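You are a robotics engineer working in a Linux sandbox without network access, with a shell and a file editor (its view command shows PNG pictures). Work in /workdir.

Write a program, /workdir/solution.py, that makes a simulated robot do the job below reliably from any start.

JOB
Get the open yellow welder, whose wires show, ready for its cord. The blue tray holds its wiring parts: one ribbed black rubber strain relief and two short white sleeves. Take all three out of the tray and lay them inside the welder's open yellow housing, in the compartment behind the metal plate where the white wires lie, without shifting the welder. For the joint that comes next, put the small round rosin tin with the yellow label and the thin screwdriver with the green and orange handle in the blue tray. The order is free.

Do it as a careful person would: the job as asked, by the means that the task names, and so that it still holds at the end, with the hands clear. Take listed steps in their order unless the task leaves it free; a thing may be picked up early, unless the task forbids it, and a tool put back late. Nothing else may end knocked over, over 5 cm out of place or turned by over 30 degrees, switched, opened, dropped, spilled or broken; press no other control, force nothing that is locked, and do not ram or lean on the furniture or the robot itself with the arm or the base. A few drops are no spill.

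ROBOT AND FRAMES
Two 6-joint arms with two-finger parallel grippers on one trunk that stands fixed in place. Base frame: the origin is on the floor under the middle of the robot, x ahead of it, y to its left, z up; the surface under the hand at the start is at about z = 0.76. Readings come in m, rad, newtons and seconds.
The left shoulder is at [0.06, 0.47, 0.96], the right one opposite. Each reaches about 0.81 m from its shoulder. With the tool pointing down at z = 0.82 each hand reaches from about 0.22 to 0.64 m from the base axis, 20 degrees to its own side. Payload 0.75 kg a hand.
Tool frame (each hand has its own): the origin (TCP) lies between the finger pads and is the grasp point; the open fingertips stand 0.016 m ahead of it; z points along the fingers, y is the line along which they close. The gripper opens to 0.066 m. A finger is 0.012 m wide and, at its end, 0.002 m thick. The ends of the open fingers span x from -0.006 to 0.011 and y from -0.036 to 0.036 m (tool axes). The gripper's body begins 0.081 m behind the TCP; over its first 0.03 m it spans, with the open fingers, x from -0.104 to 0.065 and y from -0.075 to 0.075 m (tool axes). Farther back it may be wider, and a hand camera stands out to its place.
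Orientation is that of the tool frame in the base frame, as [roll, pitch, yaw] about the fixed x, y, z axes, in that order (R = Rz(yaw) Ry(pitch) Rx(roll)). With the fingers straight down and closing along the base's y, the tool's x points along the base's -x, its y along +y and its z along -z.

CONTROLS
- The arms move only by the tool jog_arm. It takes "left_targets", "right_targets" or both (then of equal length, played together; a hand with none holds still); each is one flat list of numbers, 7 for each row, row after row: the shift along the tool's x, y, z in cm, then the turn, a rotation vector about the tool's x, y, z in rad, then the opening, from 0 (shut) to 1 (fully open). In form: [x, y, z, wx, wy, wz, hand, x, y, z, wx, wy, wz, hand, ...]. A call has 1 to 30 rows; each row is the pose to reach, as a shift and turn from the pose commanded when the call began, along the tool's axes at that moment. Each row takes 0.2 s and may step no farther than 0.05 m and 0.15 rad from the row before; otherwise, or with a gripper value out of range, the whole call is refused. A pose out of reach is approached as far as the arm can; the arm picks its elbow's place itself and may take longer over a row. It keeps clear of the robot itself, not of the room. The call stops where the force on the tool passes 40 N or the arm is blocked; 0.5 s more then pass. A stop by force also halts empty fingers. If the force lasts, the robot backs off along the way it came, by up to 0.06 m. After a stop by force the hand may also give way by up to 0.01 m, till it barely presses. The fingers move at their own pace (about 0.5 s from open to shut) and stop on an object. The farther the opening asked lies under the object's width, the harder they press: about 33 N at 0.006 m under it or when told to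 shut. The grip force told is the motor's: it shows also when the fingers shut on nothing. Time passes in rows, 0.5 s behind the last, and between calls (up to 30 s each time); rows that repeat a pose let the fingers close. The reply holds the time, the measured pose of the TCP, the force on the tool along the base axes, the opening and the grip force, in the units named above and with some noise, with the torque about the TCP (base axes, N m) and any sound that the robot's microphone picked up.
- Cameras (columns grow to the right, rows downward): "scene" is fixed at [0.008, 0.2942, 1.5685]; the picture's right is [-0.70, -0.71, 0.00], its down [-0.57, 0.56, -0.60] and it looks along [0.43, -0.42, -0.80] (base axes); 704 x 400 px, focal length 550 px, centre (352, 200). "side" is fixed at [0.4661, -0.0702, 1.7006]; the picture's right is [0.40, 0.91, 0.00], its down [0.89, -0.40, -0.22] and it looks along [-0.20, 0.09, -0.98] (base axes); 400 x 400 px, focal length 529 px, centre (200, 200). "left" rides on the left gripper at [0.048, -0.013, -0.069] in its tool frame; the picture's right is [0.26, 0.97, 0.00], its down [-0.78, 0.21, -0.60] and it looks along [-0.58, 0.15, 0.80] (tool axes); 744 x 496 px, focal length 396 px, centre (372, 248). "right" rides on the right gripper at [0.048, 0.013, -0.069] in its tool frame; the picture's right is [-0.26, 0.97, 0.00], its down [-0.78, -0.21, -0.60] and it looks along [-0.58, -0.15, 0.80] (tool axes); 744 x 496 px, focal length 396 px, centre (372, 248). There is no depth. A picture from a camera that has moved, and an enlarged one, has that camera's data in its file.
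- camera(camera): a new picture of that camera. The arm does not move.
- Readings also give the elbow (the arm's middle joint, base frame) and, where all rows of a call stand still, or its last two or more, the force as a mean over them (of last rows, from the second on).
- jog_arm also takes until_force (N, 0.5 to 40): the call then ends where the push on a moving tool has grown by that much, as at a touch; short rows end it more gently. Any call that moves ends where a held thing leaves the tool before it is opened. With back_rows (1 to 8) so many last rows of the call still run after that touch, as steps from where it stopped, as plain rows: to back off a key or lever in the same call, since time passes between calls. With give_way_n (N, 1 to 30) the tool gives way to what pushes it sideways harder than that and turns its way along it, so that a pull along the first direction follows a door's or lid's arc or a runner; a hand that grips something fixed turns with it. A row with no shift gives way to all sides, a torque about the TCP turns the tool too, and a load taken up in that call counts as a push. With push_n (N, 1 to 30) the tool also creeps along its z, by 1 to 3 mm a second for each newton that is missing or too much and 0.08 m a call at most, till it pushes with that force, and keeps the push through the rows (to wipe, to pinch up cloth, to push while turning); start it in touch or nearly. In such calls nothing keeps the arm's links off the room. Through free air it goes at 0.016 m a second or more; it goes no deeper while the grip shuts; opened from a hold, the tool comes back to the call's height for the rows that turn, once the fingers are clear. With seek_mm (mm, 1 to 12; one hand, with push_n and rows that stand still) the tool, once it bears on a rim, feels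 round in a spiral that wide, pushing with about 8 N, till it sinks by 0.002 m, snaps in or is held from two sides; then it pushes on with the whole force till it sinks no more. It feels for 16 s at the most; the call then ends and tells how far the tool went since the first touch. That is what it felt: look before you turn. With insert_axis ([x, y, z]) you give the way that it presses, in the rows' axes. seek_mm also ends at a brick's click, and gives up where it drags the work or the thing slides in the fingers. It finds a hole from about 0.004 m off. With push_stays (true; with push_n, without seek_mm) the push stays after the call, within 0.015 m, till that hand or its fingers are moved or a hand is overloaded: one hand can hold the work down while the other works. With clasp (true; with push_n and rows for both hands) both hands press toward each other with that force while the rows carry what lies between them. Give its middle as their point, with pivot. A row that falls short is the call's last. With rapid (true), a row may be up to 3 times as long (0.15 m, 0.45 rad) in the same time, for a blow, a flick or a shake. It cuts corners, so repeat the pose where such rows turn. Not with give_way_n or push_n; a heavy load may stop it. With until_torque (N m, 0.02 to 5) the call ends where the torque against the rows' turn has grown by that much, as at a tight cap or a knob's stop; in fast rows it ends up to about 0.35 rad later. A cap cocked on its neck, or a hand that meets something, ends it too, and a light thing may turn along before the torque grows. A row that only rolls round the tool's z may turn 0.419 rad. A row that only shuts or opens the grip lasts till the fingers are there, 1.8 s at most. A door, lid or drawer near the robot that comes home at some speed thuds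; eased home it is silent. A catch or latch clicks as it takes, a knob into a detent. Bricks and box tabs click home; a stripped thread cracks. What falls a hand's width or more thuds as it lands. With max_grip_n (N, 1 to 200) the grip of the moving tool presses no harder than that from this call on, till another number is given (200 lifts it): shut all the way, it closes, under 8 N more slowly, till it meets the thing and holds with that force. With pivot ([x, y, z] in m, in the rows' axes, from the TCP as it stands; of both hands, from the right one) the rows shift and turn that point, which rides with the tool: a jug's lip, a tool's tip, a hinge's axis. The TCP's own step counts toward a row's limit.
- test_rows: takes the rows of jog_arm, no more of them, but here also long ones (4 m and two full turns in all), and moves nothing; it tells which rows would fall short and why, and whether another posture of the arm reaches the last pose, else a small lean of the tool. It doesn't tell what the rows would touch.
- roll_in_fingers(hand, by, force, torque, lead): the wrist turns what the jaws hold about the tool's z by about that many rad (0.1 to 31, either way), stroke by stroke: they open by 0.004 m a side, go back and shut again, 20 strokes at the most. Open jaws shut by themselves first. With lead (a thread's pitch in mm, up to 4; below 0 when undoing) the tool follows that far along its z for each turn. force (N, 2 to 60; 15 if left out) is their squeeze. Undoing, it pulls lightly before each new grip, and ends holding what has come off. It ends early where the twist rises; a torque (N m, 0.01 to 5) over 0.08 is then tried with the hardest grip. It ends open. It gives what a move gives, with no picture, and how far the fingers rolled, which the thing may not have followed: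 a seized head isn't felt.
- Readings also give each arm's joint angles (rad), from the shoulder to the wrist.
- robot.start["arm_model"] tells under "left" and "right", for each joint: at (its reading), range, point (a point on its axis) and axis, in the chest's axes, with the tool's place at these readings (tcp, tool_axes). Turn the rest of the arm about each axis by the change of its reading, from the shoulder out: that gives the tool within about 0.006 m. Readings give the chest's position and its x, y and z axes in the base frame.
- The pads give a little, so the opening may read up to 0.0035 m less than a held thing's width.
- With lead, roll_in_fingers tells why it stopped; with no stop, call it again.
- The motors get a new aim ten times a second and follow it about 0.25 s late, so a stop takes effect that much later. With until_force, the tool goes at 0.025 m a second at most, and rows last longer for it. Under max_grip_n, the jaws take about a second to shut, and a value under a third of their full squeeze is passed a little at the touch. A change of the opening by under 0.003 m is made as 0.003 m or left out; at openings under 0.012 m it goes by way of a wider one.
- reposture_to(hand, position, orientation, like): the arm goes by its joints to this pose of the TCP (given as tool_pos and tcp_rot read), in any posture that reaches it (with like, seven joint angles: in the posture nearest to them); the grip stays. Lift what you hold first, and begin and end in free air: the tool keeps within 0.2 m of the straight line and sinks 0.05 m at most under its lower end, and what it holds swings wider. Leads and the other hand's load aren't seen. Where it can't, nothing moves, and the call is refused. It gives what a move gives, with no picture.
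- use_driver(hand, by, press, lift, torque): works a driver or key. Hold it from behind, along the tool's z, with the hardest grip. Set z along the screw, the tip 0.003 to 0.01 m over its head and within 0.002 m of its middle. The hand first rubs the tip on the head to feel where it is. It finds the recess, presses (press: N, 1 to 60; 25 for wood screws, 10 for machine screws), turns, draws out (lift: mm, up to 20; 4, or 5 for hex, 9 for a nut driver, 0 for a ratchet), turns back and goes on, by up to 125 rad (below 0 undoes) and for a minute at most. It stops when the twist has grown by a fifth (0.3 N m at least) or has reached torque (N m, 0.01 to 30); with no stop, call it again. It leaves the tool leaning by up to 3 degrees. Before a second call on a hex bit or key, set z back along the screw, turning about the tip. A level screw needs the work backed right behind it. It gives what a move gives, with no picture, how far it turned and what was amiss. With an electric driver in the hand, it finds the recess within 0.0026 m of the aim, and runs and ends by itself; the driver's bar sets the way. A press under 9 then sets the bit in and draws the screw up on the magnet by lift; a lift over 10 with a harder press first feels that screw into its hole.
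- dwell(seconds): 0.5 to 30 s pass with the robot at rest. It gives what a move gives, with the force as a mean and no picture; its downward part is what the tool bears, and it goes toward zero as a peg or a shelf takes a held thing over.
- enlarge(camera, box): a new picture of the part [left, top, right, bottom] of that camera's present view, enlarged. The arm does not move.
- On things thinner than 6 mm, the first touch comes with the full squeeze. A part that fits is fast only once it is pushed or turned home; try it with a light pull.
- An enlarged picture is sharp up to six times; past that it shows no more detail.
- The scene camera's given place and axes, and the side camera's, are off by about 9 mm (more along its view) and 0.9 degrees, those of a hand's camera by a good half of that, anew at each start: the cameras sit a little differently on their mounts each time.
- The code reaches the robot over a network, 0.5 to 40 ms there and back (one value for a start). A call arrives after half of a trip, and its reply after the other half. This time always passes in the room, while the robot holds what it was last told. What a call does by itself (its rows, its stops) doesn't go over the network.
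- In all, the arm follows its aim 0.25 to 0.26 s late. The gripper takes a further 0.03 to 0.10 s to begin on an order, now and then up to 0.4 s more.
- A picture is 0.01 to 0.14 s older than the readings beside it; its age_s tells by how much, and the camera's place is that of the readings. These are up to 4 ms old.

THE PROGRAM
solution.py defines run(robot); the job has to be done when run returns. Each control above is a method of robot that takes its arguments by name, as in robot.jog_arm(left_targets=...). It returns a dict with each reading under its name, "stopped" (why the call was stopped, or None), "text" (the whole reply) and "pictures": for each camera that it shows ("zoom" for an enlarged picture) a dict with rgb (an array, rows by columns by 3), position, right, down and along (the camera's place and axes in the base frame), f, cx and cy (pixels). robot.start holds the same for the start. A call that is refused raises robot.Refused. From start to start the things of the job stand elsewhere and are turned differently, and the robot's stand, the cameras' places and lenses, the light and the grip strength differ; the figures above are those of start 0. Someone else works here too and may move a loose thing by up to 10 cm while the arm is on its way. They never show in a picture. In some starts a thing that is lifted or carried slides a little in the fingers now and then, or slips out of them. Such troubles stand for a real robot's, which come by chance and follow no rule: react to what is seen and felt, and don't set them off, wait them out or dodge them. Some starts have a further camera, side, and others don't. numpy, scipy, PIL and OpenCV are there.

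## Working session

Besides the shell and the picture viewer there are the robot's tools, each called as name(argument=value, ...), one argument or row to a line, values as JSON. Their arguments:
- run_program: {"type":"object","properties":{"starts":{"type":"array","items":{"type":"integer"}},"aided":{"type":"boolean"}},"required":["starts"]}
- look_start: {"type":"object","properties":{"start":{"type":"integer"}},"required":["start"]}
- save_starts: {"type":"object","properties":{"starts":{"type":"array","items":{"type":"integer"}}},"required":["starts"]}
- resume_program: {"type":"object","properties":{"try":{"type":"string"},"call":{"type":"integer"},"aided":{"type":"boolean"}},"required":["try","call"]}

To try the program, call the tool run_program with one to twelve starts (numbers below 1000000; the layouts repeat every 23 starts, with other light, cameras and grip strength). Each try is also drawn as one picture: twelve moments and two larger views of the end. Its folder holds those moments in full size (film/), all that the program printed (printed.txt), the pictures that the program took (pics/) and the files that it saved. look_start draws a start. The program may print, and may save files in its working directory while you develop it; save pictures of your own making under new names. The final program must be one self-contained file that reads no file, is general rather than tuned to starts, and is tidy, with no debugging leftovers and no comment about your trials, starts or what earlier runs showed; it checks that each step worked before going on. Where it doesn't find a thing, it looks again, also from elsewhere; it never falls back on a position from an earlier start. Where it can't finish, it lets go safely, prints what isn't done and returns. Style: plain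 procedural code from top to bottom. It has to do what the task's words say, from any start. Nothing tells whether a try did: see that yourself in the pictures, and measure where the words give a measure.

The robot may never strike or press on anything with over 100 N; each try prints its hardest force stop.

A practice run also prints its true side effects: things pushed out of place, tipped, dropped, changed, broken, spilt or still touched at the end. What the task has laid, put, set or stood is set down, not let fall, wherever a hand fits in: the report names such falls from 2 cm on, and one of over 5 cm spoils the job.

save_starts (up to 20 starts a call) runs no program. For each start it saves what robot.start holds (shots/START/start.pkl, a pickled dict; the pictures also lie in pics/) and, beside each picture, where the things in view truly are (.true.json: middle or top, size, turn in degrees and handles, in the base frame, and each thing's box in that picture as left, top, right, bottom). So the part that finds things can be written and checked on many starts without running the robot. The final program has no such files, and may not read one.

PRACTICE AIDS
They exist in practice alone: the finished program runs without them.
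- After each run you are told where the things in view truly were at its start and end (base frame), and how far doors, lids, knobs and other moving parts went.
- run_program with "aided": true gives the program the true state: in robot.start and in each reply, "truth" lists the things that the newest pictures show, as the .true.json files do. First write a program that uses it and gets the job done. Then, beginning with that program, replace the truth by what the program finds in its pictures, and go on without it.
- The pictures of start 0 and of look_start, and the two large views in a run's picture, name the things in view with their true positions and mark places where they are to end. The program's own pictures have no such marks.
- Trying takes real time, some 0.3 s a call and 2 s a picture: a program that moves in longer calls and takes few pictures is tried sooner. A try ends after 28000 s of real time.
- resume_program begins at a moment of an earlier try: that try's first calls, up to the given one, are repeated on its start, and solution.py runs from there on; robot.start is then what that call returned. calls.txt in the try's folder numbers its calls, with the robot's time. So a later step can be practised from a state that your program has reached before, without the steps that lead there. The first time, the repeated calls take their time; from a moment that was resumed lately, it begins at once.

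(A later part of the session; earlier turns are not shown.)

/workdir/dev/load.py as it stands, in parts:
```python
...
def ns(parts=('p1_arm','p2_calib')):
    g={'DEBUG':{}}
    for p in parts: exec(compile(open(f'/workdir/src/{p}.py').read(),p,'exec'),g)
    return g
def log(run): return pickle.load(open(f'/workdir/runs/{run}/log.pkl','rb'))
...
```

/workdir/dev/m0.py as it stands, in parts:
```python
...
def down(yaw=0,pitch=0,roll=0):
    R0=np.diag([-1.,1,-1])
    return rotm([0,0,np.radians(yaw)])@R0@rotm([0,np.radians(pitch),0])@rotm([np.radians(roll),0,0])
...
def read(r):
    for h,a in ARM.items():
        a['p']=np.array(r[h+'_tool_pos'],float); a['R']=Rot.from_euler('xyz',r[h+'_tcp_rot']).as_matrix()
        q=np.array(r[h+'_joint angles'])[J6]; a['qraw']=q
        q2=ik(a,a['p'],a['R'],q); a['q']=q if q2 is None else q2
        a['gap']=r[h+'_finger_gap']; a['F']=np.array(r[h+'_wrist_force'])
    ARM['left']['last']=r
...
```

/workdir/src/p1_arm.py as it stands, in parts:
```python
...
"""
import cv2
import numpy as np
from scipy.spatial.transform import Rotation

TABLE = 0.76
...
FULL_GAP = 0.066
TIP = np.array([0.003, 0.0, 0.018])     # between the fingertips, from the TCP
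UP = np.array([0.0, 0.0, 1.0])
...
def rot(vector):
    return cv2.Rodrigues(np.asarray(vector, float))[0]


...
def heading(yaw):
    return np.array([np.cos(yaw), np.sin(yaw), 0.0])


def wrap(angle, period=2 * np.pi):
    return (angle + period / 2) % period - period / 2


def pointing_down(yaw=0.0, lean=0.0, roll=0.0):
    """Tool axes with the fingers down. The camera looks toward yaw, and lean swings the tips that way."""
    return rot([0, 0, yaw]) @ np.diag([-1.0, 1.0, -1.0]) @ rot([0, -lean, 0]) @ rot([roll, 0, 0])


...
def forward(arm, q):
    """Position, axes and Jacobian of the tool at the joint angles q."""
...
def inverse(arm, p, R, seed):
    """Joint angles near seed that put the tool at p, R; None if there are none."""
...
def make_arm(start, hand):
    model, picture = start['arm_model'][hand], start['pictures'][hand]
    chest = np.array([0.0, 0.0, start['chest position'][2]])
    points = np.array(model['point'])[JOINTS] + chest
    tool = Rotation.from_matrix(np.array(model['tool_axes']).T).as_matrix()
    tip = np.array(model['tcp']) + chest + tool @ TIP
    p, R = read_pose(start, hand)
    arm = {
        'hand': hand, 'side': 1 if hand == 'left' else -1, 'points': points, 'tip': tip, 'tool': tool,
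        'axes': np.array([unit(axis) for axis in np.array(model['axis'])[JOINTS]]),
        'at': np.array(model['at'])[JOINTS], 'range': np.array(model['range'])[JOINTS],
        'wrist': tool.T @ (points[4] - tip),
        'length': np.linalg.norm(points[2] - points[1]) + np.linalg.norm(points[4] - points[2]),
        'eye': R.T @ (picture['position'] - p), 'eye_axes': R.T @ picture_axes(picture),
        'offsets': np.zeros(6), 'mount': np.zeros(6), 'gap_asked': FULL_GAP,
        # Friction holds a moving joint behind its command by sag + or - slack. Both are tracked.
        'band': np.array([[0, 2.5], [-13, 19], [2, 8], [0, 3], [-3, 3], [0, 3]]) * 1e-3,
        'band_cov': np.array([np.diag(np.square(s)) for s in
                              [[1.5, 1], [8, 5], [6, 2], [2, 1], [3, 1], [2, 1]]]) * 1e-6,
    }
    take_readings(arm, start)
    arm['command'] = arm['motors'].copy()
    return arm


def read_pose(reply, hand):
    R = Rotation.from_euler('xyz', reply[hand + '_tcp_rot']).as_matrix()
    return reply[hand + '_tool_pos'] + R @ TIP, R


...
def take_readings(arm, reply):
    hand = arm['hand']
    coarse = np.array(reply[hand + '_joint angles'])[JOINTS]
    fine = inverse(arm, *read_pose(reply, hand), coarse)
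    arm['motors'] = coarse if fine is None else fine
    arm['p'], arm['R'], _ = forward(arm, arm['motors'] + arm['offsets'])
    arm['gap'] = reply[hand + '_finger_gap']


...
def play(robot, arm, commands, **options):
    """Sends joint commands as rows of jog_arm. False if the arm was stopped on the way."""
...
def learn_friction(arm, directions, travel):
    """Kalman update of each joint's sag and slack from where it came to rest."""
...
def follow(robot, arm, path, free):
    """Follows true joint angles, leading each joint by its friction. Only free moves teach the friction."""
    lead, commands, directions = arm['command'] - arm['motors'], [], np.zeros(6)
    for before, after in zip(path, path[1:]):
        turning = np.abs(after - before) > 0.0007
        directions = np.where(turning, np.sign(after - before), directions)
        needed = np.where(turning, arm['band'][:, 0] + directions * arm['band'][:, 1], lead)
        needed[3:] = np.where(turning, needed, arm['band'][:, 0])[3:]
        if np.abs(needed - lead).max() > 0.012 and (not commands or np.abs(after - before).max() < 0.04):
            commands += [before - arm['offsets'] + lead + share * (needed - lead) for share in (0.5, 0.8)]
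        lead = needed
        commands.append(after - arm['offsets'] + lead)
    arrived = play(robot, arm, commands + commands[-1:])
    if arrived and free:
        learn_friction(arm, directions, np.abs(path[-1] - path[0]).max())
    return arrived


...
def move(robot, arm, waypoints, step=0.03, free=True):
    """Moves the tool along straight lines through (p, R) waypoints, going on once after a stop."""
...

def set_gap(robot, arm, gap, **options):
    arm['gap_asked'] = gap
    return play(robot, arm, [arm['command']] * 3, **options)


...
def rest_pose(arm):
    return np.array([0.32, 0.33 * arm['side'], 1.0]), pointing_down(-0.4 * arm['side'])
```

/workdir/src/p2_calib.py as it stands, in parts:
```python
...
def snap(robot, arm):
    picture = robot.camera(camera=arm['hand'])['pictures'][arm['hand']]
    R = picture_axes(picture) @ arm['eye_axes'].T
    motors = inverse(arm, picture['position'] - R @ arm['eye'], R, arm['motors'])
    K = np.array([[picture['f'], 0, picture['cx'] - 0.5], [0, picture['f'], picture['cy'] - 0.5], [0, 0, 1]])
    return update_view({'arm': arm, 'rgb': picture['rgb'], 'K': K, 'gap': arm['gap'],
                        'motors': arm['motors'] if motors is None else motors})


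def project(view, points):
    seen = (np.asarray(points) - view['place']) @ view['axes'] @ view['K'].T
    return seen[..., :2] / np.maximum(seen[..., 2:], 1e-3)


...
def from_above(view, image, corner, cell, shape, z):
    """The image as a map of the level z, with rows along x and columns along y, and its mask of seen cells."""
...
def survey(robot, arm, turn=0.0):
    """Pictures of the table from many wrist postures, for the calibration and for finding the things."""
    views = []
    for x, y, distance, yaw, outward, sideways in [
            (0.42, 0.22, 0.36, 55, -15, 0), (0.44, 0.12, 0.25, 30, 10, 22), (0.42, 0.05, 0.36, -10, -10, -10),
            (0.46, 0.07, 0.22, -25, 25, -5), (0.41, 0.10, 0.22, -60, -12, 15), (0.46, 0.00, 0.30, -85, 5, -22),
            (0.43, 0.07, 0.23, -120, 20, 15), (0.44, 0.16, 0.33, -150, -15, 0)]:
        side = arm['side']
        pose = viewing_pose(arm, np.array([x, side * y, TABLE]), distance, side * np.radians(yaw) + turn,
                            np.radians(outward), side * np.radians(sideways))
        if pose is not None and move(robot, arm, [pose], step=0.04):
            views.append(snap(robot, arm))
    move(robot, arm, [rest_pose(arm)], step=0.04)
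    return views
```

View /workdir/view/a.png

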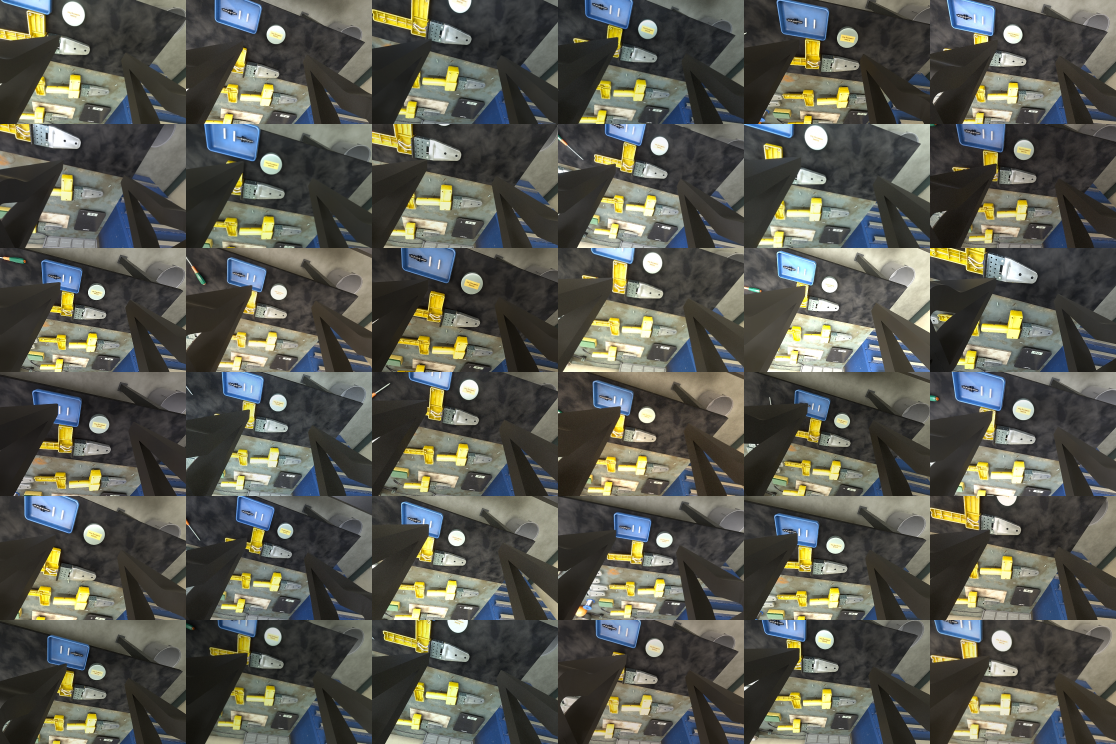

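```bash
cd /workdir && cat > src/p3_vision.py <<'EOF'


# ---------------------------------------------------------------- shapes of the things

def block(x0, x1, y0, y1, z0, z1):
    return np.array([[x, y, z] for x in (x0, x1) for y in (y0, y1) for z in (z0, z1)])


def rod(*sections):
    """Outline points of a round body along x, from (x, radius) sections."""
    angles = np.arange(12) * np.pi / 6
    return np.array([[x, radius * np.cos(a), radius * np.sin(a)] for x, radius in sections for a in angles])


def disc(*sections):
    """Outline points of an upright round body, from (z, radius) sections."""
    angles = np.arange(32) * np.pi / 16
    return np.array([[radius * np.cos(a), radius * np.sin(a), z] for z, radius in sections for a in angles])


def slab(half_x, half_y, radius, z):
    """Outline points of a level rectangle with round corners."""
    return np.array([[sx * (half_x - radius + radius * np.cos(a)), sy * (half_y - radius + radius * np.sin(a)), z]
                     for sx in (-1, 1) for sy in (-1, 1) for a in np.linspace(0, np.pi / 2, 4)])


def tilted(points):
    """Welder points, given from the plane of its rim, which rises toward the handle's end."""
    points = np.array(points, float)
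    points[..., 2] += 0.0295 - 0.12 * points[..., 1]
    return points


# Each shape is a list of convex pieces with their colour. The welder's origin lies under the middle of
# its compartment, with y toward the metal plate; its foot points along -x. The tray is long along x.
# The round things have their origin on their axis, 'rest' above what they lie on.
SHAPES = {
    'tray': {'period': np.pi, 'level': 0.018, 'cell': 0.002, 'rest': 0.0, 'pieces': [
        ('blue', np.vstack([slab(0.065, 0.045, 0.008, 0.025), slab(0.060, 0.040, 0.008, 0.0)]))]},
    'welder': {'period': 2 * np.pi, 'level': 0.028, 'cell': 0.002, 'rest': 0.0, 'pieces': [
        ('yellow', tilted(block(-0.088, -0.02, -0.0225, 0.0215, -0.018, 0.0))),
        ('yellow', tilted(block(-0.026, 0.030, -0.0225, 0.0225, -0.022, 0.0))),
        ('yellow', tilted([[0.017 * np.cos(a), y, -0.017 * np.sin(a)]
                           for y in (-0.1245, -0.02) for a in np.linspace(0, np.pi, 7)]))]},
    'tin': {'period': 0.0, 'level': 0.021, 'cell': 0.002, 'rest': 0.0, 'pieces': [
        ('pale', disc((0.015, 0.0322), (0.023, 0.0315))), ('pale', disc((0.002, 0.030), (0.015, 0.030)))]},
    'screwdriver': {'period': 2 * np.pi, 'level': 0.0, 'cell': 0.001, 'rest': 0.007, 'pieces': [
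        ('green', rod((-0.066, 0.006), (-0.058, 0.0078), (-0.04, 0.0075), (-0.025, 0.0055))),
        ('orange', rod((-0.024, 0.0055), (-0.005, 0.004))),
        ('pale', rod((-0.004, 0.002), (0.069, 0.0018)))]},
    'sleeve': {'period': np.pi, 'level': 0.0, 'cell': 0.0007, 'rest': 0.0025, 'pieces': [
        ('white', rod((-0.0125, 0.0025), (0.0125, 0.0025)))]},
    'strain relief': {'period': 2 * np.pi, 'level': 0.0, 'cell': 0.001, 'rest': 0.0075, 'pieces': [
        ('black', rod((-0.022, 0.003), (0.001, 0.0058))), ('black', rod((0.001, 0.007), (0.008, 0.007))),
        ('black', rod((0.008, 0.0036), (0.022, 0.0036)))]},
}
TRAY_FLOOR, TRAY_INSIDE = 0.0038, np.array([0.0615, 0.0415])


def thing_at(kind, p, yaw):
    return {'kind': kind, 'p': np.array(p, float), 'yaw': yaw}


def to_world(thing, points):
    return thing['p'] + np.asarray(points) @ rot([0, 0, thing['yaw']]).T


def to_local(thing, points):
    return (np.asarray(points) - thing['p']) @ rot([0, 0, thing['yaw']])


# ---------------------------------------------------------------- finding the things

def ramp(values, low, high):
    return np.clip((values - low) / (high - low), 0, 1)


def colour_cast(views):
    """A camera's colour cast, from the dark grey mat."""
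    pixels = np.vstack([view['rgb'][view['free'] > 0][::7] for view in views]).astype(float) + 1
    bright = pixels.mean(1)
    mat = (np.ptp(pixels, axis=1) < 0.35 * bright) & (bright < np.median(bright))
    cast = pixels[mat].mean(0)
    return (cast / cast.mean() / [0.98, 0.98, 1.04]).astype(np.float32)


def colour(view, name):
    """How well each pixel fits a colour, from -1 to 1, and 0 on the fingers."""
    if 'colours' not in view:
        rgb = cv2.GaussianBlur(view['rgb'].astype(np.float32), (0, 0), 0.7)
        clipped = ramp(rgb.min(2), 215, 245)[..., None]
        r, g, b = np.moveaxis(rgb / (view['arm']['cast'] * (1 - clipped) + clipped), 2, 0)
        top, low = np.maximum(np.maximum(r, g), b) + 8, np.minimum(np.minimum(r, g), b)
        mat = min(np.percentile(low[view['free'] > 0], 25), 70) + 6
        blue = ramp((b - r) / top, 0.11, 0.21) * ramp((b - g) / top, -0.02, 0.04)
        yellow = ramp((np.minimum(r, g) - b) / top, 0.17, 0.31) * ramp(g / r.clip(1), 0.6, 0.72)
        neutral = (1 - ramp((b - r) / top, 0.07, 0.17)) * (1 - ramp((r - b) / top, 0.17, 0.31))
        shares = {
            'blue': blue, 'yellow': yellow, 'white': neutral * ramp(low, 90, 130),
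            'black': (1 - ramp(b - r, 14, 30)) * (1 - ramp(r - b, 25, 50)) * (1 - ramp(low, 120, 170)),
            'pale': (1 - blue) * ramp(top / mat, 1.7, 2.3) * (1 - ramp((r - b) / top, 0.3, 0.45)),
            'green': ramp((g - r) / top, 0.12, 0.24) * ramp((g - b) / top, -0.02, 0.05),
            'orange': ramp((r - b) / top, 0.2, 0.35) * ramp((r - g) / top, 0.06, 0.16)}
        view['colours'] = {key: np.where(view['free'] > 0, 2 * share - 1, 0).astype(np.float32)
                           for key, share in shares.items()}
    return view['colours'][name]


def paint(shape, outlines):
    """Mask of the union of the convex hulls of these sets of pixels."""
    mask = np.zeros(shape, np.uint8)
    for outline in outlines:
        cv2.fillConvexPoly(mask, cv2.convexHull((outline * 16).round().astype(np.int32)), 1, shift=4)
    return mask


def candidates(kind, views, z, low, high, count):
    """The poses between the corners low and high at which the views, seen from above, best show a shape."""
    shape = SHAPES[kind]
    cell, pieces = shape['cell'], shape['pieces']
    radius = int(max(np.linalg.norm(points[:, :2], axis=1).max() for _, points in pieces) / cell) + 6
    corner, size = low - radius * cell, tuple(((high - low) / cell).astype(int) + 2 * radius)
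    maps = {}
    for name in {name for name, _ in pieces}:
        seen = [from_above(view, colour(view, name), corner, cell, size, z + shape['level']) for view in views]
        maps[name] = sum(image * mask for image, mask in seen) / np.maximum(sum(mask for _, mask in seen), 1)
    best, yaws = np.full(size, -9.0, np.float32), np.zeros(size)
    for yaw in np.arange(0, max(shape['period'], 0.01), min(0.26, 6.0 / radius)):
        score = 0
        for name, image in maps.items():
            inside = paint((2 * radius + 1,) * 2, [(points @ rot([0, 0, yaw]).T)[:, 1::-1] / cell + radius
                                                   for own, points in pieces if own == name])
            around = cv2.dilate(inside, np.ones((11, 11))) - cv2.dilate(inside, np.ones((3, 3)))
            template = (inside / inside.sum() - around / around.sum()) / 2 / len(maps)
            score = score + cv2.filter2D(image.astype(np.float32), -1, template, borderType=cv2.BORDER_CONSTANT)
        yaws[score > best] = yaw
        best = np.maximum(best, score)
    best, yaws, found = best[radius:-radius, radius:-radius].copy(), yaws[radius:-radius, radius:-radius], []
    while len(found) < count and best.max() > 0.35:
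        i, j = np.unravel_index(best.argmax(), best.shape)
        found.append(thing_at(kind, [*(low + cell * np.array([i, j])), z], yaws[i, j]))
        for along in np.linspace(-0.7, 0.7, 9) * radius:
            centre = np.array([i, j]) + along * heading(yaws[i, j])[:2]
            cv2.circle(best, centre[::-1].astype(int).tolist(), radius // 4, -9, -1)
    return found


def outlines(thing, view):
    """The thing's silhouette in a picture, by colour: (part of the picture, {colour: mask})."""
    pieces = [(name, project(view, to_world(thing, points))) for name, points in SHAPES[thing['kind']]['pieces']]
    pixels, size = np.vstack([pixels for _, pixels in pieces]), view['free'].shape[::-1]
    low = np.clip(pixels.min(0) - 14, 0, np.array(size) - 2).astype(int)
    high = np.clip(pixels.max(0) + 15, low + 1, size).astype(int)
    masks = {name: paint((high - low)[::-1], [np.clip(pixels - low, -3000, 3000) for own, pixels in pieces if own == name])
             for name in {name for name, _ in pieces}}
    return (slice(low[1], high[1]), slice(low[0], high[0])), masks


def overlap(thing, views):
    return sum(float(np.vdot(colour(view, name)[part], mask)) for view in views
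               for part, masks in [outlines(thing, view)] for name, mask in masks.items())


def fit(thing, views, height=False):
    """The pose near a guess at which the shape covers its colours best, with how well it then fits."""
    kind, shape = thing['kind'], SHAPES[thing['kind']]
    radius = max(np.linalg.norm(points[:, :2], axis=1).max() for _, points in shape['pieces'])
    ways = np.diag([1.0, 1.0, 1.0, 1.5 / radius])[[0, 1] + [2] * height + [3] * (shape['period'] > 0)]
    pose, step, best = np.r_[thing['p'], thing['yaw']], 2 * shape['cell'], overlap(thing, views)
    while step > 0.00015:
        trials = pose + step * np.vstack([ways, -ways])
        scores = [overlap(thing_at(kind, trial[:3], trial[3]), views) for trial in trials]
        if max(scores) > best:
            pose, best = trials[np.argmax(scores)], max(scores)
        else:
            step /= 2
    thing, sums = thing_at(kind, pose[:3], wrap(pose[3])), np.zeros(5)
    for view in views:
        part, masks = outlines(thing, view)
        free = view['free'][part] > 0
        for name, mask in masks.items():
            around = (cv2.dilate(mask, np.ones((21, 21))) - cv2.dilate(mask, np.ones((7, 7)))) * free
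            share = (colour(view, name)[part] + 1) / 2
            sums[:4] += np.vdot(share, mask * free), (mask * free).sum(), np.vdot(share, around), around.sum()
        pixels = project(view, to_world(thing, np.vstack([points for _, points in shape['pieces']])))
        columns, rows = np.clip(pixels, -1, view['free'].shape[::-1]).astype(int).T + 1
        sums[4] = max(sums[4], np.mean(np.pad(view['free'], 1)[rows, columns] > 0))
    thing['match'] = sums[0] / max(sums[1], 1) - sums[2] / max(sums[3], 1)
    thing['seen'] = sums[4]
    return thing
EOF
cat > dev/t5.py <<'EOF'
import sys,time; sys.path.insert(0,'dev')
from load import *
globals().update(ns(('p1_arm','p2_calib','p3_vision')))
NAMES={'tray':'parts tray','welder':'open welder','tin':'rosin tin','screwdriver':'small screwdriver','sleeve':'insulating sleeve','strain relief':'spare strain relief'}
def truth_of(T,kind):
    out=[]
    for t in T:
        if t['name']==NAMES[kind]:
            p=np.array(t['centre']); y=np.radians(t['yaw'])
            if kind=='welder': y+=np.pi/2; p=p+rot([0,0,y])@[0.027,-0.026,0]
            if kind in('welder','tray'): p[2]=TABLE
            if kind=='tin': p[2]-=0.01
            out.append(thing_at(kind,p,y))
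    return out
def err(f,T):
    t=min(truth_of(T,f['kind']),key=lambda t:np.linalg.norm(t['p']-f['p'])); per=SHAPES[f['kind']]['period']
    return f"{((f['p']-t['p'])*1e3).round(1)} {np.degrees(wrap(f['yaw']-t['yaw'],per or 1e-9)):.1f} m{f['match']:.2f} s{f['seen']:.2f}"
if __name__=='__main__':
  for run in ['008_start1','008_start2','008_start5','008_start7']:
    L,D=log(run); V=D['views']; T=L[0][2]['truth']
    for a in D['arms']: a['cast']=colour_cast([v for v in V if v['arm'] is a])
    print(run,[a['cast'] for a in D['arms']])
    for kind in SHAPES:
        t0=time.time(); z=TABLE+SHAPES[kind]['rest']+(TRAY_FLOOR if kind in('sleeve','strain relief') else 0)
        lo,hi=np.array([0.25,-0.45]),np.array([0.62,0.45])
        if kind in('sleeve','strain relief'): lo,hi=np.array([0.25,-0.1]),np.array([0.5,0.2])
        C=[fit(c,V) for c in candidates(kind,V,z,lo,hi,3)]
        print('  ',kind,[err(c,T) for c in C],round(time.time()-t0,1))
EOF
python3 dev/t5.py
```

```text
008_start1 [array([1.0436, 1.0235, 0.9367], dtype=float32), array([1.0268, 1.0216, 0.9544], dtype=float32)]
   tray ['[-4.3 -2.2  0. ] -0.1 m0.86 s1.00', '[-21. -19.   0.] 85.5 m0.41 s1.00', '[-22.8  18.    0. ] -90.0 m0.49 s1.00'] 1.1
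   welder ['[-4.9 -5.5  0. ] -0.9 m0.77 s1.00', '[-5.2 -5.5  0. ] -0.8 m0.77 s1.00'] 1.0
   tin ['[-4.  -1.5  0. ] -0.0 m0.90 s1.00', '[-4.  -1.5  0. ] -0.0 m0.90 s1.00', '[-4.  -1.5  0. ] -0.0 m0.90 s1.00'] 0.2
   screwdriver ['[-4.7 -1.3  1. ] 0.9 m0.82 s1.00'] 4.1
   sleeve ['[-5.2 -2.7  0.3] 0.0 m0.63 s1.00', '[-5.  -2.2  0.3] 3.7 m0.58 s1.00'] 0.2
   strain relief ['[-5.5 -2.5 -0.7] 177.9 m0.43 s1.00'] 0.3
008_start2 [array([0.982 , 1.0275, 0.9911], dtype=float32), array([0.9704, 1.0395, 0.9907], dtype=float32)]
   tray ['[ 1.  -0.3  0. ] 0.8 m0.83 s1.00', '[-17.5 -22.    0. ] -86.0 m0.61 s1.00', '[-19.   18.5   0. ] -89.0 m0.50 s1.00'] 1.0
   welder ['[ 1.  -2.5  0. ] -1.0 m0.81 s1.00', '[ 1.  -2.5  0. ] -1.0 m0.81 s1.00', '[ 12.5 -45.    0. ] -120.3 m0.31 s1.00'] 1.9
   tin ['[0.5 0.5 0. ] -0.0 m0.85 s1.00', '[0.5 0.5 0. ] -0.0 m0.85 s1.00', '[0.5 0.5 0. ] -0.0 m0.85 s1.00'] 0.2
   screwdriver ['[-2.5  0.   1. ] 0.1 m0.85 s1.00'] 4.2
   sleeve ['[-0.4 -0.2  0.3] -2.4 m0.66 s1.00', '[-0.4 -0.1  0.3] -1.0 m0.65 s1.00'] 0.2
   strain relief ['[-0.2  1.8 -0.7] -179.2 m0.48 s1.00', '[78.3 -3.5 -0.7] -15.3 m0.06 s1.00'] 0.6
008_start5 [array([1.055 , 1.019 , 0.9303], dtype=float32), array([1.0661, 1.0183, 0.9204], dtype=float32)]
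   tray ['[2. 5. 0.] 1.9 m0.84 s1.00', '[-14. -13.   0.] 85.5 m0.49 s1.00', '[1.8 5.  0. ] 2.1 m0.85 s1.00'] 1.1
   welder ['[3. 6. 0.] -1.1 m0.69 s1.00'] 0.6
   tin ['[1.3 5.5 0. ] -0.0 m0.82 s1.00', '[1.3 5.5 0. ] -0.0 m0.82 s1.00', '[1.3 5.5 0. ] -0.0 m0.82 s1.00'] 0.2
   screwdriver ['[6. 5. 1.] 1.6 m0.71 s1.00'] 4.1
   sleeve ['[2.9 4.7 0.3] 1.3 m0.59 s1.00', '[2.5 4.5 0.3] 0.0 m0.55 s1.00'] 0.2
   strain relief ['[ 3.   4.5 -0.7] 179.8 m0.42 s1.00'] 0.3
008_start7 [array([1.0038, 1.0466, 0.9525], dtype=float32), array([1.0375, 1.036 , 0.9307], dtype=float32)]
   tray ['[-4.5 -1.   0. ] 0.5 m0.87 s1.00', '[-4.3 -1.2  0. ] 0.6 m0.87 s1.00', '[-22.  14.   0.] -85.5 m0.39 s1.00'] 1.1
   welder ['[-3. -5.  0.] -0.4 m0.83 s1.00', '[  9.5 -39.5   0. ] -114.3 m0.32 s1.00'] 0.7
   tin ['[-4. -1.  0.] -0.0 m0.78 s1.00', '[-4. -1.  0.] -0.0 m0.78 s1.00', '[-4. -1.  0.] -0.0 m0.78 s1.00'] 0.2
   screwdriver ['[-5. -1.  1.] -1.3 m0.74 s1.00'] 4.1
   sleeve ['[-4.4 -2.6  0.3] 0.0 m0.63 s1.00', '[-5.4 -2.4  0.3] -2.4 m0.60 s1.00'] 0.2
   strain relief ['[-5.5 -3.5 -0.7] -179.9 m0.58 s1.00', '[ 59.  -25.   -0.7] -179.9 m0.46 s1.00'] 0.3
```

```bash
cd /workdir && cat > dev/t6.py <<'EOF'
import sys; sys.path.insert(0,'dev')
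from t5 import *
def tile(th,v,size=330,margin=20,gamma=0.8):
    P=np.vstack([project(v,to_world(th,p)) for _,p in SHAPES[th['kind']]['pieces']]); c=(P.min(0)+P.max(0))/2; h=np.ptp(P,axis=0).max()/2+margin; Z=size/2/h
    M=np.array([[Z,0,size/2-Z*c[0]],[0,Z,size/2-Z*c[1]]]); t=cv2.warpAffine(v['rgb'],M,(size,size),flags=cv2.INTER_CUBIC); t=(255*(t/255)**gamma).astype(np.uint8)
    for _,p in SHAPES[th['kind']]['pieces']:
        u=project(v,to_world(th,p))@M[:,:2].T+M[:,2]
        cv2.polylines(t,[cv2.convexHull((u*16).astype(np.int32))],True,(255,0,0),1,cv2.LINE_AA,4)
    return t
def sheet(tiles,n,path='view/a.png'):
    tiles=list(tiles); tiles+=[tiles[0]*0]*(-len(tiles)%n)
    cv2.imwrite(path,np.vstack([np.hstack(tiles[i:i+n]) for i in range(0,len(tiles),n)])[...,::-1])
if __name__=='__main__':
  tiles=[]
  for run in ['008_start1','008_start5','008_start7']:
    L,D=log(run); V=D['views']; T=L[0][2]['truth']
    for a in D['arms']: a['cast']=colour_cast([v for v in V if v['arm'] is a])
    w=fit(truth_of(T,'welder')[0],V)
    print(run,[(i,err(fit(w,[v]),T)) for i,v in enumerate(V) if fit(w,[v])['seen']>0.95])
    ok=[v for v in V if fit(w,[v])['seen']>0.9]; ok.sort(key=lambda v:np.linalg.norm(v['place']-w['p']))
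    tiles+=[tile(w,v,380) for v in ok[:3]]
  sheet(tiles,3)
EOF
python3 dev/t6.py
```

```text
008_start1 [(10, '[-5.  -4.8  0. ] -0.3 m0.83 s1.00')]
008_start5 [(2, '[1.8 6.  0. ] -1.0 m0.74 s1.00'), (5, '[4.  5.8 0. ] -1.0 m0.66 s0.97'), (7, '[4.  5.5 0. ] 1.0 m0.53 s1.00'), (12, '[2.  2.3 0. ] -1.0 m0.79 s0.97'), (13, '[3. 8. 0.] 1.7 m0.78 s0.97')]
008_start7 [(2, '[-4.2 -2.   0. ] -0.3 m0.84 s1.00'), (3, '[-3.2 -6.8  0. ] -1.4 m0.87 s1.00'), (7, '[-1.7 -6.   0. ] -0.7 m0.61 s1.00'), (12, '[-3.2 -3.3  0. ] -0.2 m0.93 s0.97'), (13, '[-3.8 -2.   0. ] -0.3 m0.88 s0.97')]
```

View /workdir/view/a.png

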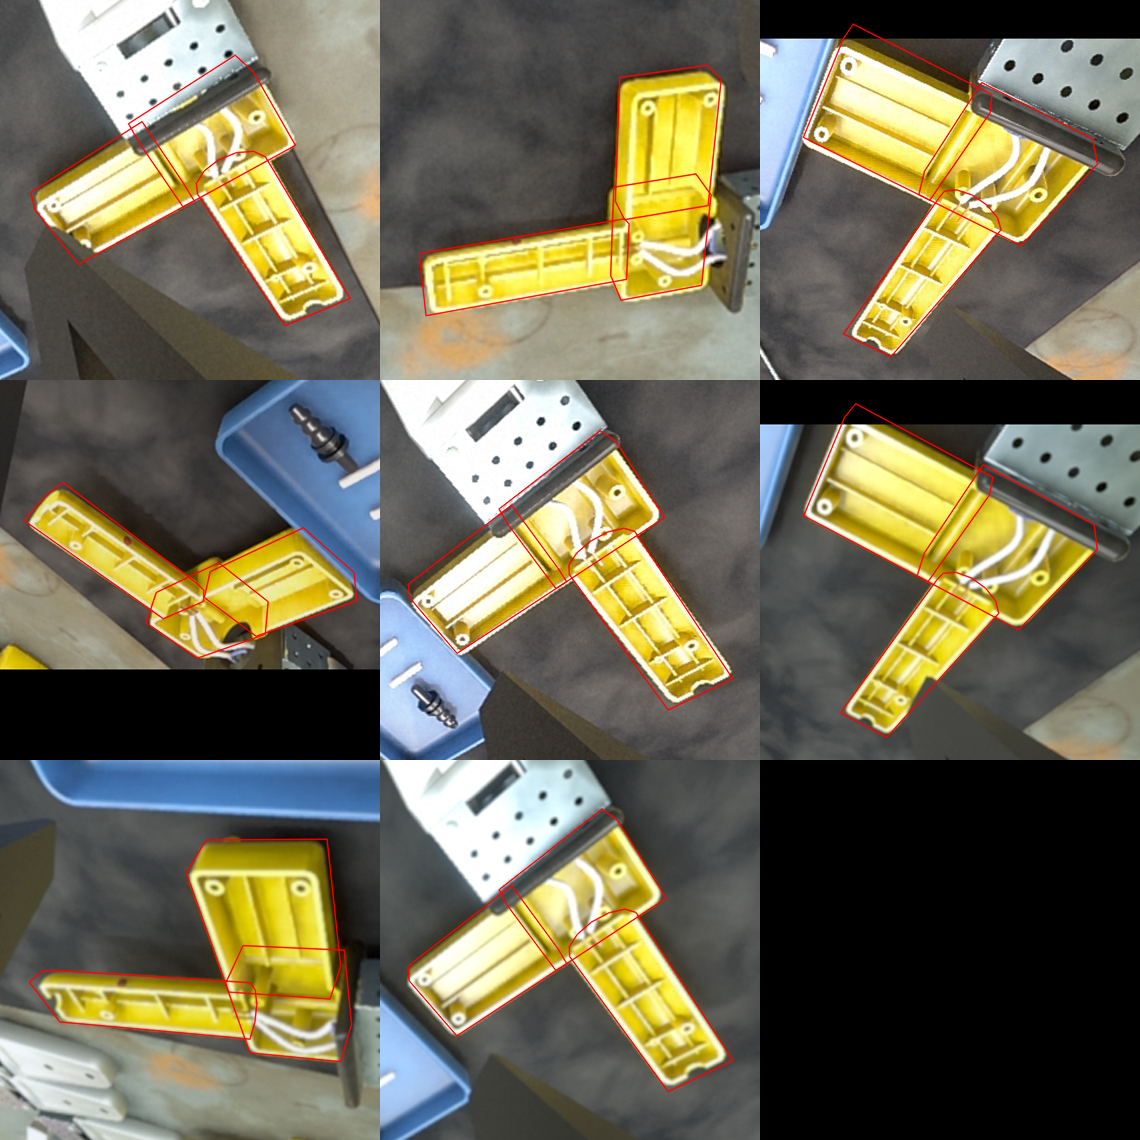

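```bash
cd /workdir && python3 - <<'EOF'
s=open('src/p3_vision.py').read()
s=s.replace("""                           for y in (-0.1245, -0.02) for a in np.linspace(0, np.pi, 7)]))]},""","""                           for y in (-0.1245, -0.02) for a in np.linspace(0, np.pi, 7)]))], 'ignored': [
        tilted(block(-0.033, 0.033, 0.022, 0.07, -0.02, 0.027)), tilted(block(-0.07, 0.018, -0.01, 0.01, 0.0, 0.0))]},""")
s=s.replace("""        neutral = (1""","""        yellow = np.maximum(yellow, ramp(rgb[..., :2].min(2), 225, 245) * ramp(np.minimum(r, g) - b, 12, 35))
        neutral = (1""")
i=s.index("def outlines"); j=s.index("def overlap")
s=s[:i]+'''def outlines(thing, view):
    """The thing's silhouette in a picture: a part of the picture, and a mask in it for each colour."""
    shape = SHAPES[thing['kind']]
    pieces = [(name, project(view, to_world(thing, points)).clip(-2000, 2000)) for name, points in shape['pieces']]
    pixels, size = np.vstack([pixels for _, pixels in pieces]), np.array(view['free'].shape[::-1])
    low = np.clip(pixels.min(0) - 14, 0, size - 2).astype(int)
    high = np.clip(pixels.max(0) + 15, low + 1, size).astype(int)
    ignored = paint((high - low)[::-1], [project(view, to_world(thing, points)).clip(-2000, 2000) - low
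                                         for points in shape.get('ignored', [])])
    masks = {name: paint(ignored.shape, [pixels - low for own, pixels in pieces if own == name]) & ~ignored
             for name in {name for name, _ in pieces}}
    return (slice(low[1], high[1]), slice(low[0], high[0])), masks


'''+s[j:]
open('src/p3_vision.py','w').write(s)
EOF
cat > dev/t7.py <<'EOF'
import sys; sys.path.insert(0,'dev')
from t6 import *
data=[]
for run in ['008_start1','008_start2','008_start5','008_start7']:
    L,D=log(run); V=D['views']; T=L[0][2]['truth']
    for a in D['arms']: a['cast']=colour_cast([v for v in V if v['arm'] is a])
    off=np.mean([(fit(t,V)['p']-t['p'])*[1,1,0] for k in ('tray','tin','sleeve') for t in truth_of(T,k)],0)
    data.append((V+D['close'],T,off))
def tune(kind,build,x,step):
    x=np.array(x,float)
    TH=[]
    for V,T,off in data:
        t=truth_of(T,kind)[0]; t['p']=t['p']+off; TH.append((t,[v for v in V if sum(m.sum() for m in outlines(t,v)[1].values())>100]))
    def sc(x):
        SHAPES[kind]['pieces']=build(*x); return sum(overlap(t,V) for t,V in TH)
    best=sc(x)
    for s in (1,0.5,0.25):
        for it in range(4):
            ch=False
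            for i in range(len(x)):
                for d in (1,-1):
                    y=x.copy(); y[i]+=d*s*step; c=sc(y)
                    if c>best: x,best,ch=y,c,True; break
            if not ch: break
        sc(x); TH=[(fit(t,V),V) for t,V in TH]; best=sc(x)
    print(kind,(x*1e3).round(1),[ (err(thing_at(kind,t['p']-d[2],t['yaw'])|{'match':t['match'],'seen':1},d[1])) for (t,V),d in zip(TH,data)])
def welder(u0,v0,v1,d0,u2,u1,w0,w1,d1,r,hl,dz,hd):
    return [('yellow',tilted(block(u0,-0.02,v0,v1,d0,dz))),('yellow',tilted(block(u2,u1,w0,w1,d1,dz))),('yellow',tilted([[r*np.cos(a),y,dz-hd*np.sin(a)] for y in (hl,-0.02) for a in np.linspace(0,np.pi,7)]))]
tune('welder',welder,[-.088,-.0225,.0215,-.018,-.026,.03,-.0225,.0225,-.022,.017,-.1245,0,.017],0.001)
tune('tray',lambda a,b,r,z,c,d,r2:[('blue',np.vstack([slab(a,b,r,z),slab(c,d,r2,0)]))],[.065,.045,.008,.025,.06,.04,.008],0.001)
tune('tin',lambda a,b,c,z:[('pale',disc((0.015,a),(z,b))),('pale',disc((0.002,c),(0.015,c)))],[.0322,.0315,.03,.023],0.001)
EOF
time python3 dev/t7.py
```

```text
welder [ -85.5  -25.2   19.5  -17.2  -25.2   30.5  -25.5   23.2  -27.5   17.  -123.5   -0.8   15.8] ['[-1.5  0.8  0. ] 0.0 m0.67 s1.00', '[1. 0. 0.] -0.9 m0.63 s1.00', '[2. 3. 0.] -0.7 m0.61 s1.00', '[-0.2  0.   0. ] 0.5 m0.72 s1.00']
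tray [65.8 45.8 11.  25.2 64.5 44.   6.5] ['[-0.2  0.3  0. ] -0.3 m0.93 s1.00', '[ 0.5 -0.5  0. ] 0.6 m0.90 s1.00', '[-0.2 -0.3  0. ] 1.1 m0.92 s1.00', '[-0.3  0.   0. ] 0.3 m0.91 s1.00']
tin [31.4 32.5 23.  23. ] ['[0. 0. 0.] 0.0 m0.87 s1.00', '[ 0.7 -0.5  0. ] 0.0 m0.79 s1.00', '[-1.7  0.   0. ] 0.0 m0.82 s1.00', '[-0.2  0.   0. ] 0.0 m0.78 s1.00']
real	0m14.193s
user	0m13.515s
sys	0m0.799s
```

```bash
cd /workdir && python3 - <<'EOF'
s=open('src/p3_vision.py').read()
s=s.replace("""    points = np.array(points, float)
    points[..., 2] += 0.0295 - 0.12 * points[..., 1]
    return points""","""    return np.asarray(points, float) @ rot([-0.12, 0, 0]).T + [0, 0, 0.0295]""")
s=s.replace("np.vstack([slab(0.065, 0.045, 0.008, 0.025), slab(0.060, 0.040, 0.008, 0.0)])","np.vstack([slab(0.0655, 0.0455, 0.01, 0.025), slab(0.0645, 0.044, 0.008, 0.0)])")
s=s.replace("[\n        ('pale', disc((0.015, 0.0322), (0.023, 0.0315))), ('pale', disc((0.002, 0.030), (0.015, 0.030)))]}","[\n        ('pale', disc((0.006, 0.028), (0.015, 0.032), (0.023, 0.0323)))]}")
open('src/p3_vision.py','w').write(s)
s=open('dev/t7.py').read()
s=s[:s.index("tune('tray'")]
s+='''
tiles=[]
for V,T,off in data:
    t=truth_of(T,'welder')[0]; t['p']=t['p']+off; out=[]
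    for i,v in enumerate(V[:16]):
        f=fit(t,[v])
        if f['seen']>0.7: out.append((i,((f['p']-t['p'])[:2]*1e3).round(1).tolist(),round(float(np.degrees(wrap(f['yaw']-t['yaw']))),1)))
    print(out)
'''
open('dev/t7.py','w').write(s)
EOF
time python3 dev/t7.py
```

```text
welder [ -85.   -25.    21.   -17.   -25.5   30.8  -24.    24.2  -26.    17.  -123.5   -0.5   16. ] ['[-1.5  1.8  0. ] 0.0 m0.67 s1.00', '[0.7 0.5 0. ] -0.7 m0.64 s1.00', '[2.  3.5 0. ] -0.5 m0.62 s1.00', '[-0.5  0.8  0. ] 0.5 m0.73 s1.00']
[(2, [-2.2, 2.0], -0.3), (3, [-2.2, 3.0], -0.2), (5, [0.0, 4.5], 1.4), (6, [-1.0, 2.0], -1.2), (7, [0.5, 4.5], 0.2), (10, [-2.0, 1.0], 0.3), (11, [-1.5, 0.0], -0.3), (12, [-1.0, 0.3], -1.4), (13, [0.5, 0.8], -0.7), (14, [-1.8, 1.0], 0.0), (15, [0.0, 1.0], -0.2)]
[(1, [0.5, 0.0], -1.0), (2, [1.0, 0.5], -0.7), (3, [-0.5, 0.8], 0.0), (4, [-0.5, 0.3], -0.3), (5, [3.0, 3.5], -0.5), (6, [-0.5, 0.5], -0.3), (7, [0.0, 4.5], 2.2), (10, [-2.0, 1.8], 0.5), (12, [0.0, 2.5], 0.0), (13, [-0.8, 1.0], 0.7), (14, [-2.0, -0.3], 0.3)]
[(2, [-2.0, 4.5], 0.7), (3, [4.8, 2.0], -2.6), (5, [0.0, 5.5], 0.7), (6, [1.0, 4.3], -0.7), (7, [0.0, 6.5], 2.1), (10, [-2.2, 2.0], 0.7), (12, [0.0, 1.5], -0.9), (13, [-0.2, 3.0], 0.3)]
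[(2, [0.0, 0.8], 0.0), (3, [-1.5, 0.5], 0.7), (5, [1.5, 2.0], 1.0), (6, [0.0, 0.3], 0.0), (7, [2.0, 4.0], 0.2), (12, [1.0, 1.0], 0.0), (13, [0.0, 0.0], 0.0)]
real	0m12.317s
user	0m11.612s
sys	0m0.836s
```

```bash
cd /workdir && cat > dev/t8.py <<'EOF'
import sys; sys.path.insert(0,'dev')
from t6 import *
out=[]
for run,dz in [('008_start2',0),('008_start2',0.006),('008_start7',0),('008_start5',0)]:
    L,D=log(run); V=D['views']; T=L[0][2]['truth']
    for a in D['arms']: a['cast']=colour_cast([v for v in V if v['arm'] is a])
    off=np.mean([(fit(t,V)['p']-t['p'])*[1,1,0] for k in ('tray','tin','sleeve') for t in truth_of(T,k)],0)
    t=truth_of(T,'welder')[0]; t['p']=t['p']+off; print(np.degrees(t['yaw']))
    c=0.00025; u=np.arange(-0.095,0.04,c); v=np.arange(-0.05,0.04,c)
    G=np.stack(np.broadcast_arrays(u[None,:],v[::-1,None],dz),-1); P=to_world(t,tilted(G)); S=[]
    for w in V:
        px=project(w,P).astype(np.float32); im=cv2.remap(w['rgb'],px[...,0],px[...,1],cv2.INTER_CUBIC).astype(np.float32); ok=cv2.remap(w['free'],px[...,0],px[...,1],cv2.INTER_NEAREST)>0
        if np.linalg.norm(w['place']-t['p'])<0.33: im[~ok]=np.nan; S.append(im)
    M=np.nan_to_num(np.nanmean(S,0)).astype(np.uint8)
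    for x in np.arange(-0.09,0.04,0.01):
        for y in np.arange(-0.04,0.04,0.01): cv2.circle(M,(int(round((x+0.095)/c)),int(round((0.04-c-y)/c))),3 if abs(x)+abs(y)<1e-6 else 1,(255,0,0),-1)
    out.append(M)
sheet(out,2)
EOF
python3 dev/t8.py 2>/dev/null
```

```text
0.0
0.0
0.0
0.0
```

View /workdir/view/a.png

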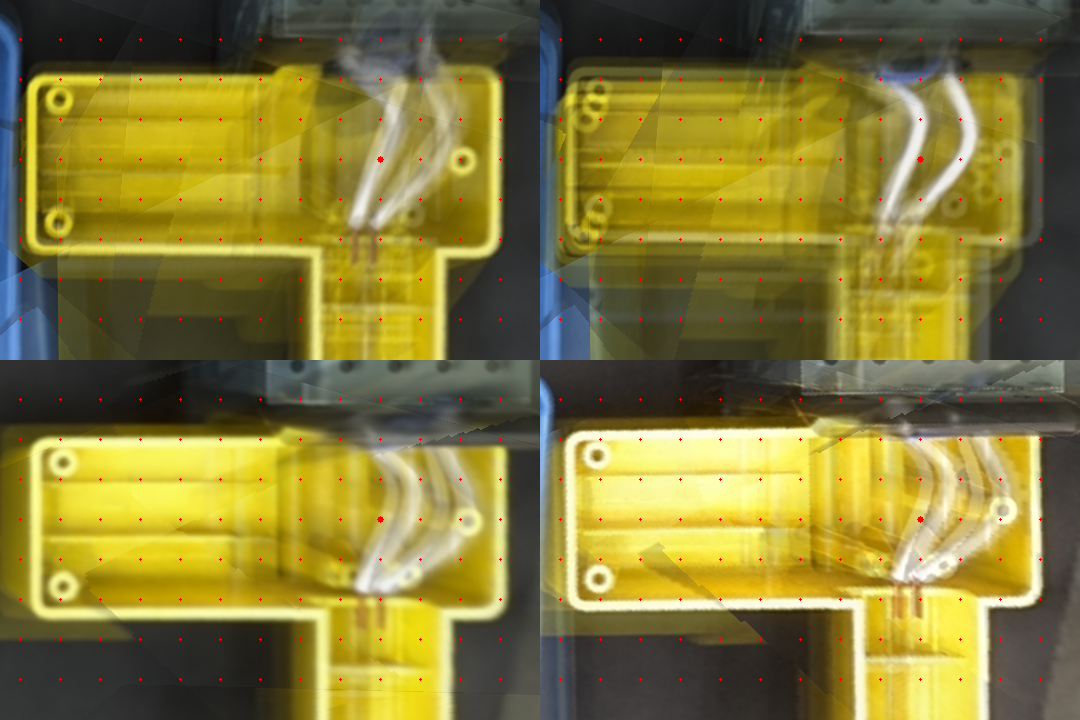

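```bash
cd /workdir && python3 - <<'EOF'
s=open('src/p1_arm.py').read()
s=s.replace("import cv2\nimport numpy as np\nfrom scipy.spatial.transform","import cv2\nimport numpy as np\nfrom scipy.spatial import cKDTree\nfrom scipy.spatial.transform")
s=s.replace("""    return rot([0, 0, yaw]) @ np.diag([-1.0, 1.0, -1.0]) @ rot([0, -lean, 0]) @ rot([roll, 0, 0])""",
"""    return Rotation.from_euler('xyz', np.stack(np.broadcast_arrays(roll, np.pi - lean, yaw), -1)).as_matrix()""")
s=s.replace("""            arm['command'] = arm['motors'].copy()
            arm['band_cov'][:, 0, 0] += 0.006 ** 2
""","""            arm['command'], arm['in_step'] = arm['motors'].copy(), False
""")
s=s.replace("    arm['command'] = arm['motors'].copy()\n    return arm","    arm['command'], arm['in_step'] = arm['motors'].copy(), False\n    return arm")
s=s.replace("""        needed = np.where(turning, arm['band'][:, 0] + directions * arm['band'][:, 1], lead)
        needed[3:] = np.where(turning, needed, arm['band'][:, 0])[3:]
""","""        idle = np.where([0, 1, 1, 0, 0, 0], lead, arm['band'][:, 0])
        needed = np.where(turning, arm['band'][:, 0] + directions * arm['band'][:, 1], idle)
""")
s=s.replace("""    if arrived and free:
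        learn_friction(arm, directions,""","""    if arrived and free and arm['in_step']:
        learn_friction(arm, directions * turning,""")
i=s.index("def set_gap")
s=s[:i]+'''def set_gap(robot, arm, gap):
    """Moves the fingers, with the shoulder eased off first so that they do not drag on what they touch."""
    eased = arm['motors'] + arm['band'][:, 0] - [0, 0.6 * arm['band'][1, 1], 0, 0, 0, 0]
    if abs(eased - arm['command'])[1] > 0.01:
        play(robot, arm, [(arm['command'] + eased) / 2, eased])
    arm['gap_asked'] = gap
    play(robot, arm, [arm['command']] * 3)
    if abs(arm['gap'] - gap) > 0.001:
        play(robot, arm, [arm['command']])


def get_in_step(robot, arm):
    """Commands the present posture by its absolute value, as rows are relative and a stop resets their origin."""
    if not arm['in_step']:
        q = arm['motors'] + arm['band'][:, 0]
        p, R, _ = forward(arm, q)
        try:
            take_readings(arm, robot.reposture_to(
                hand=arm['hand'], position=(p - R @ TIP - arm['lift'] * UP).tolist(),
                orientation=Rotation.from_matrix(R).as_euler('xyz').tolist(), like=np.insert(q, 2, 0.0).tolist()))
            arm['command'], arm['in_step'] = q, True
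        except robot.Refused:
            pass


def travel(robot, arm, p, R, height=TABLE + 0.085):
    """Goes to a pose by rising to at least this height, crossing over and coming down."""
    waypoints = [(np.r_[arm['p'][:2], height], arm['R'])] if arm['p'][2] < height - 0.002 else []
    if waypoints and not arm['in_step']:
        move(robot, arm, [waypoints.pop()])
    get_in_step(robot, arm)
    if p[2] < height:
        waypoints.append((np.r_[p[:2], height], R))
    return move(robot, arm, waypoints + [(p, R)])


def park(robot, arm):
    p = np.array([0.32, 0.33 * arm['side'], 1.0])
    if np.linalg.norm(arm['p'] - p) > 0.03:
        travel(robot, arm, p, pointing_down(-0.4 * arm['side']), TABLE + 0.12)
'''
s=s.replace("'offsets': np.zeros(6), 'mount': np.zeros(6), 'gap_asked': FULL_GAP,","'offsets': np.zeros(6), 'mount': np.zeros(6), 'lift': 0.0, 'gap_asked': FULL_GAP,")
s=s.replace("    return reply[hand + '_tool_pos'] + R @ TIP, R","    return reply[hand + '_tool_pos'] + R @ TIP, R")
s=s.replace("    fine = inverse(arm, *read_pose(reply, hand), coarse)","    p, R = read_pose(reply, hand)\n    fine = inverse(arm, p + arm['lift'] * UP, R, coarse)")
open('src/p1_arm.py','w').write(s)
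s=open('src/p2_calib.py').read()
s=s.replace("picture['position'] - R @ arm['eye'], R,","picture['position'] - R @ arm['eye'] + arm['lift'] * UP, R,")
s=s.replace("        arm['p'], arm['R'], _ = forward(arm, arm['motors'] + arm['offsets'])\n    for view","        arm['lift'] += x[24]\n        arm['p'], arm['R'], _ = forward(arm, arm['motors'] + arm['offsets'])\n    for view")
s=s.replace("    move(robot, arm, [rest_pose(arm)], step=0.04)\n","    park(robot, arm)\n")
open('src/p2_calib.py','w').write(s)
EOF
grep -n "lift\|points'\]" src/p1_arm.py src/p2_calib.py
```

```text
src/p1_arm.py:52:    for point, axis, angle in zip(arm['points'], arm['axes'], q - arm['at']):
src/p1_arm.py:77:    return np.linalg.norm(p + R @ arm['wrist'] - arm['points'][1], axis=-1) / arm['length']
src/p1_arm.py:82:    shoulder, wrist = arm['points'][1], p + R @ arm['wrist']
src/p1_arm.py:111:        'offsets': np.zeros(6), 'mount': np.zeros(6), 'lift': 0.0, 'gap_asked': FULL_GAP,
src/p1_arm.py:135:    fine = inverse(arm, p + arm['lift'] * UP, R, coarse)
src/p1_arm.py:273:                hand=arm['hand'], position=(p - R @ TIP - arm['lift'] * UP).tolist(),
src/p2_calib.py:40:    motors = inverse(arm, picture['position'] - R @ arm['eye'] + arm['lift'] * UP, R, arm['motors'])
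src/p2_calib.py:71:    away = unit((target - arm['points'][1]) * [1, 1, 0])
src/p2_calib.py:189:        arm['points'], arm['tip'] = arm['points'] + x[24] * UP, arm['tip'] + x[24] * UP
src/p2_calib.py:190:        arm['lift'] += x[24]
```

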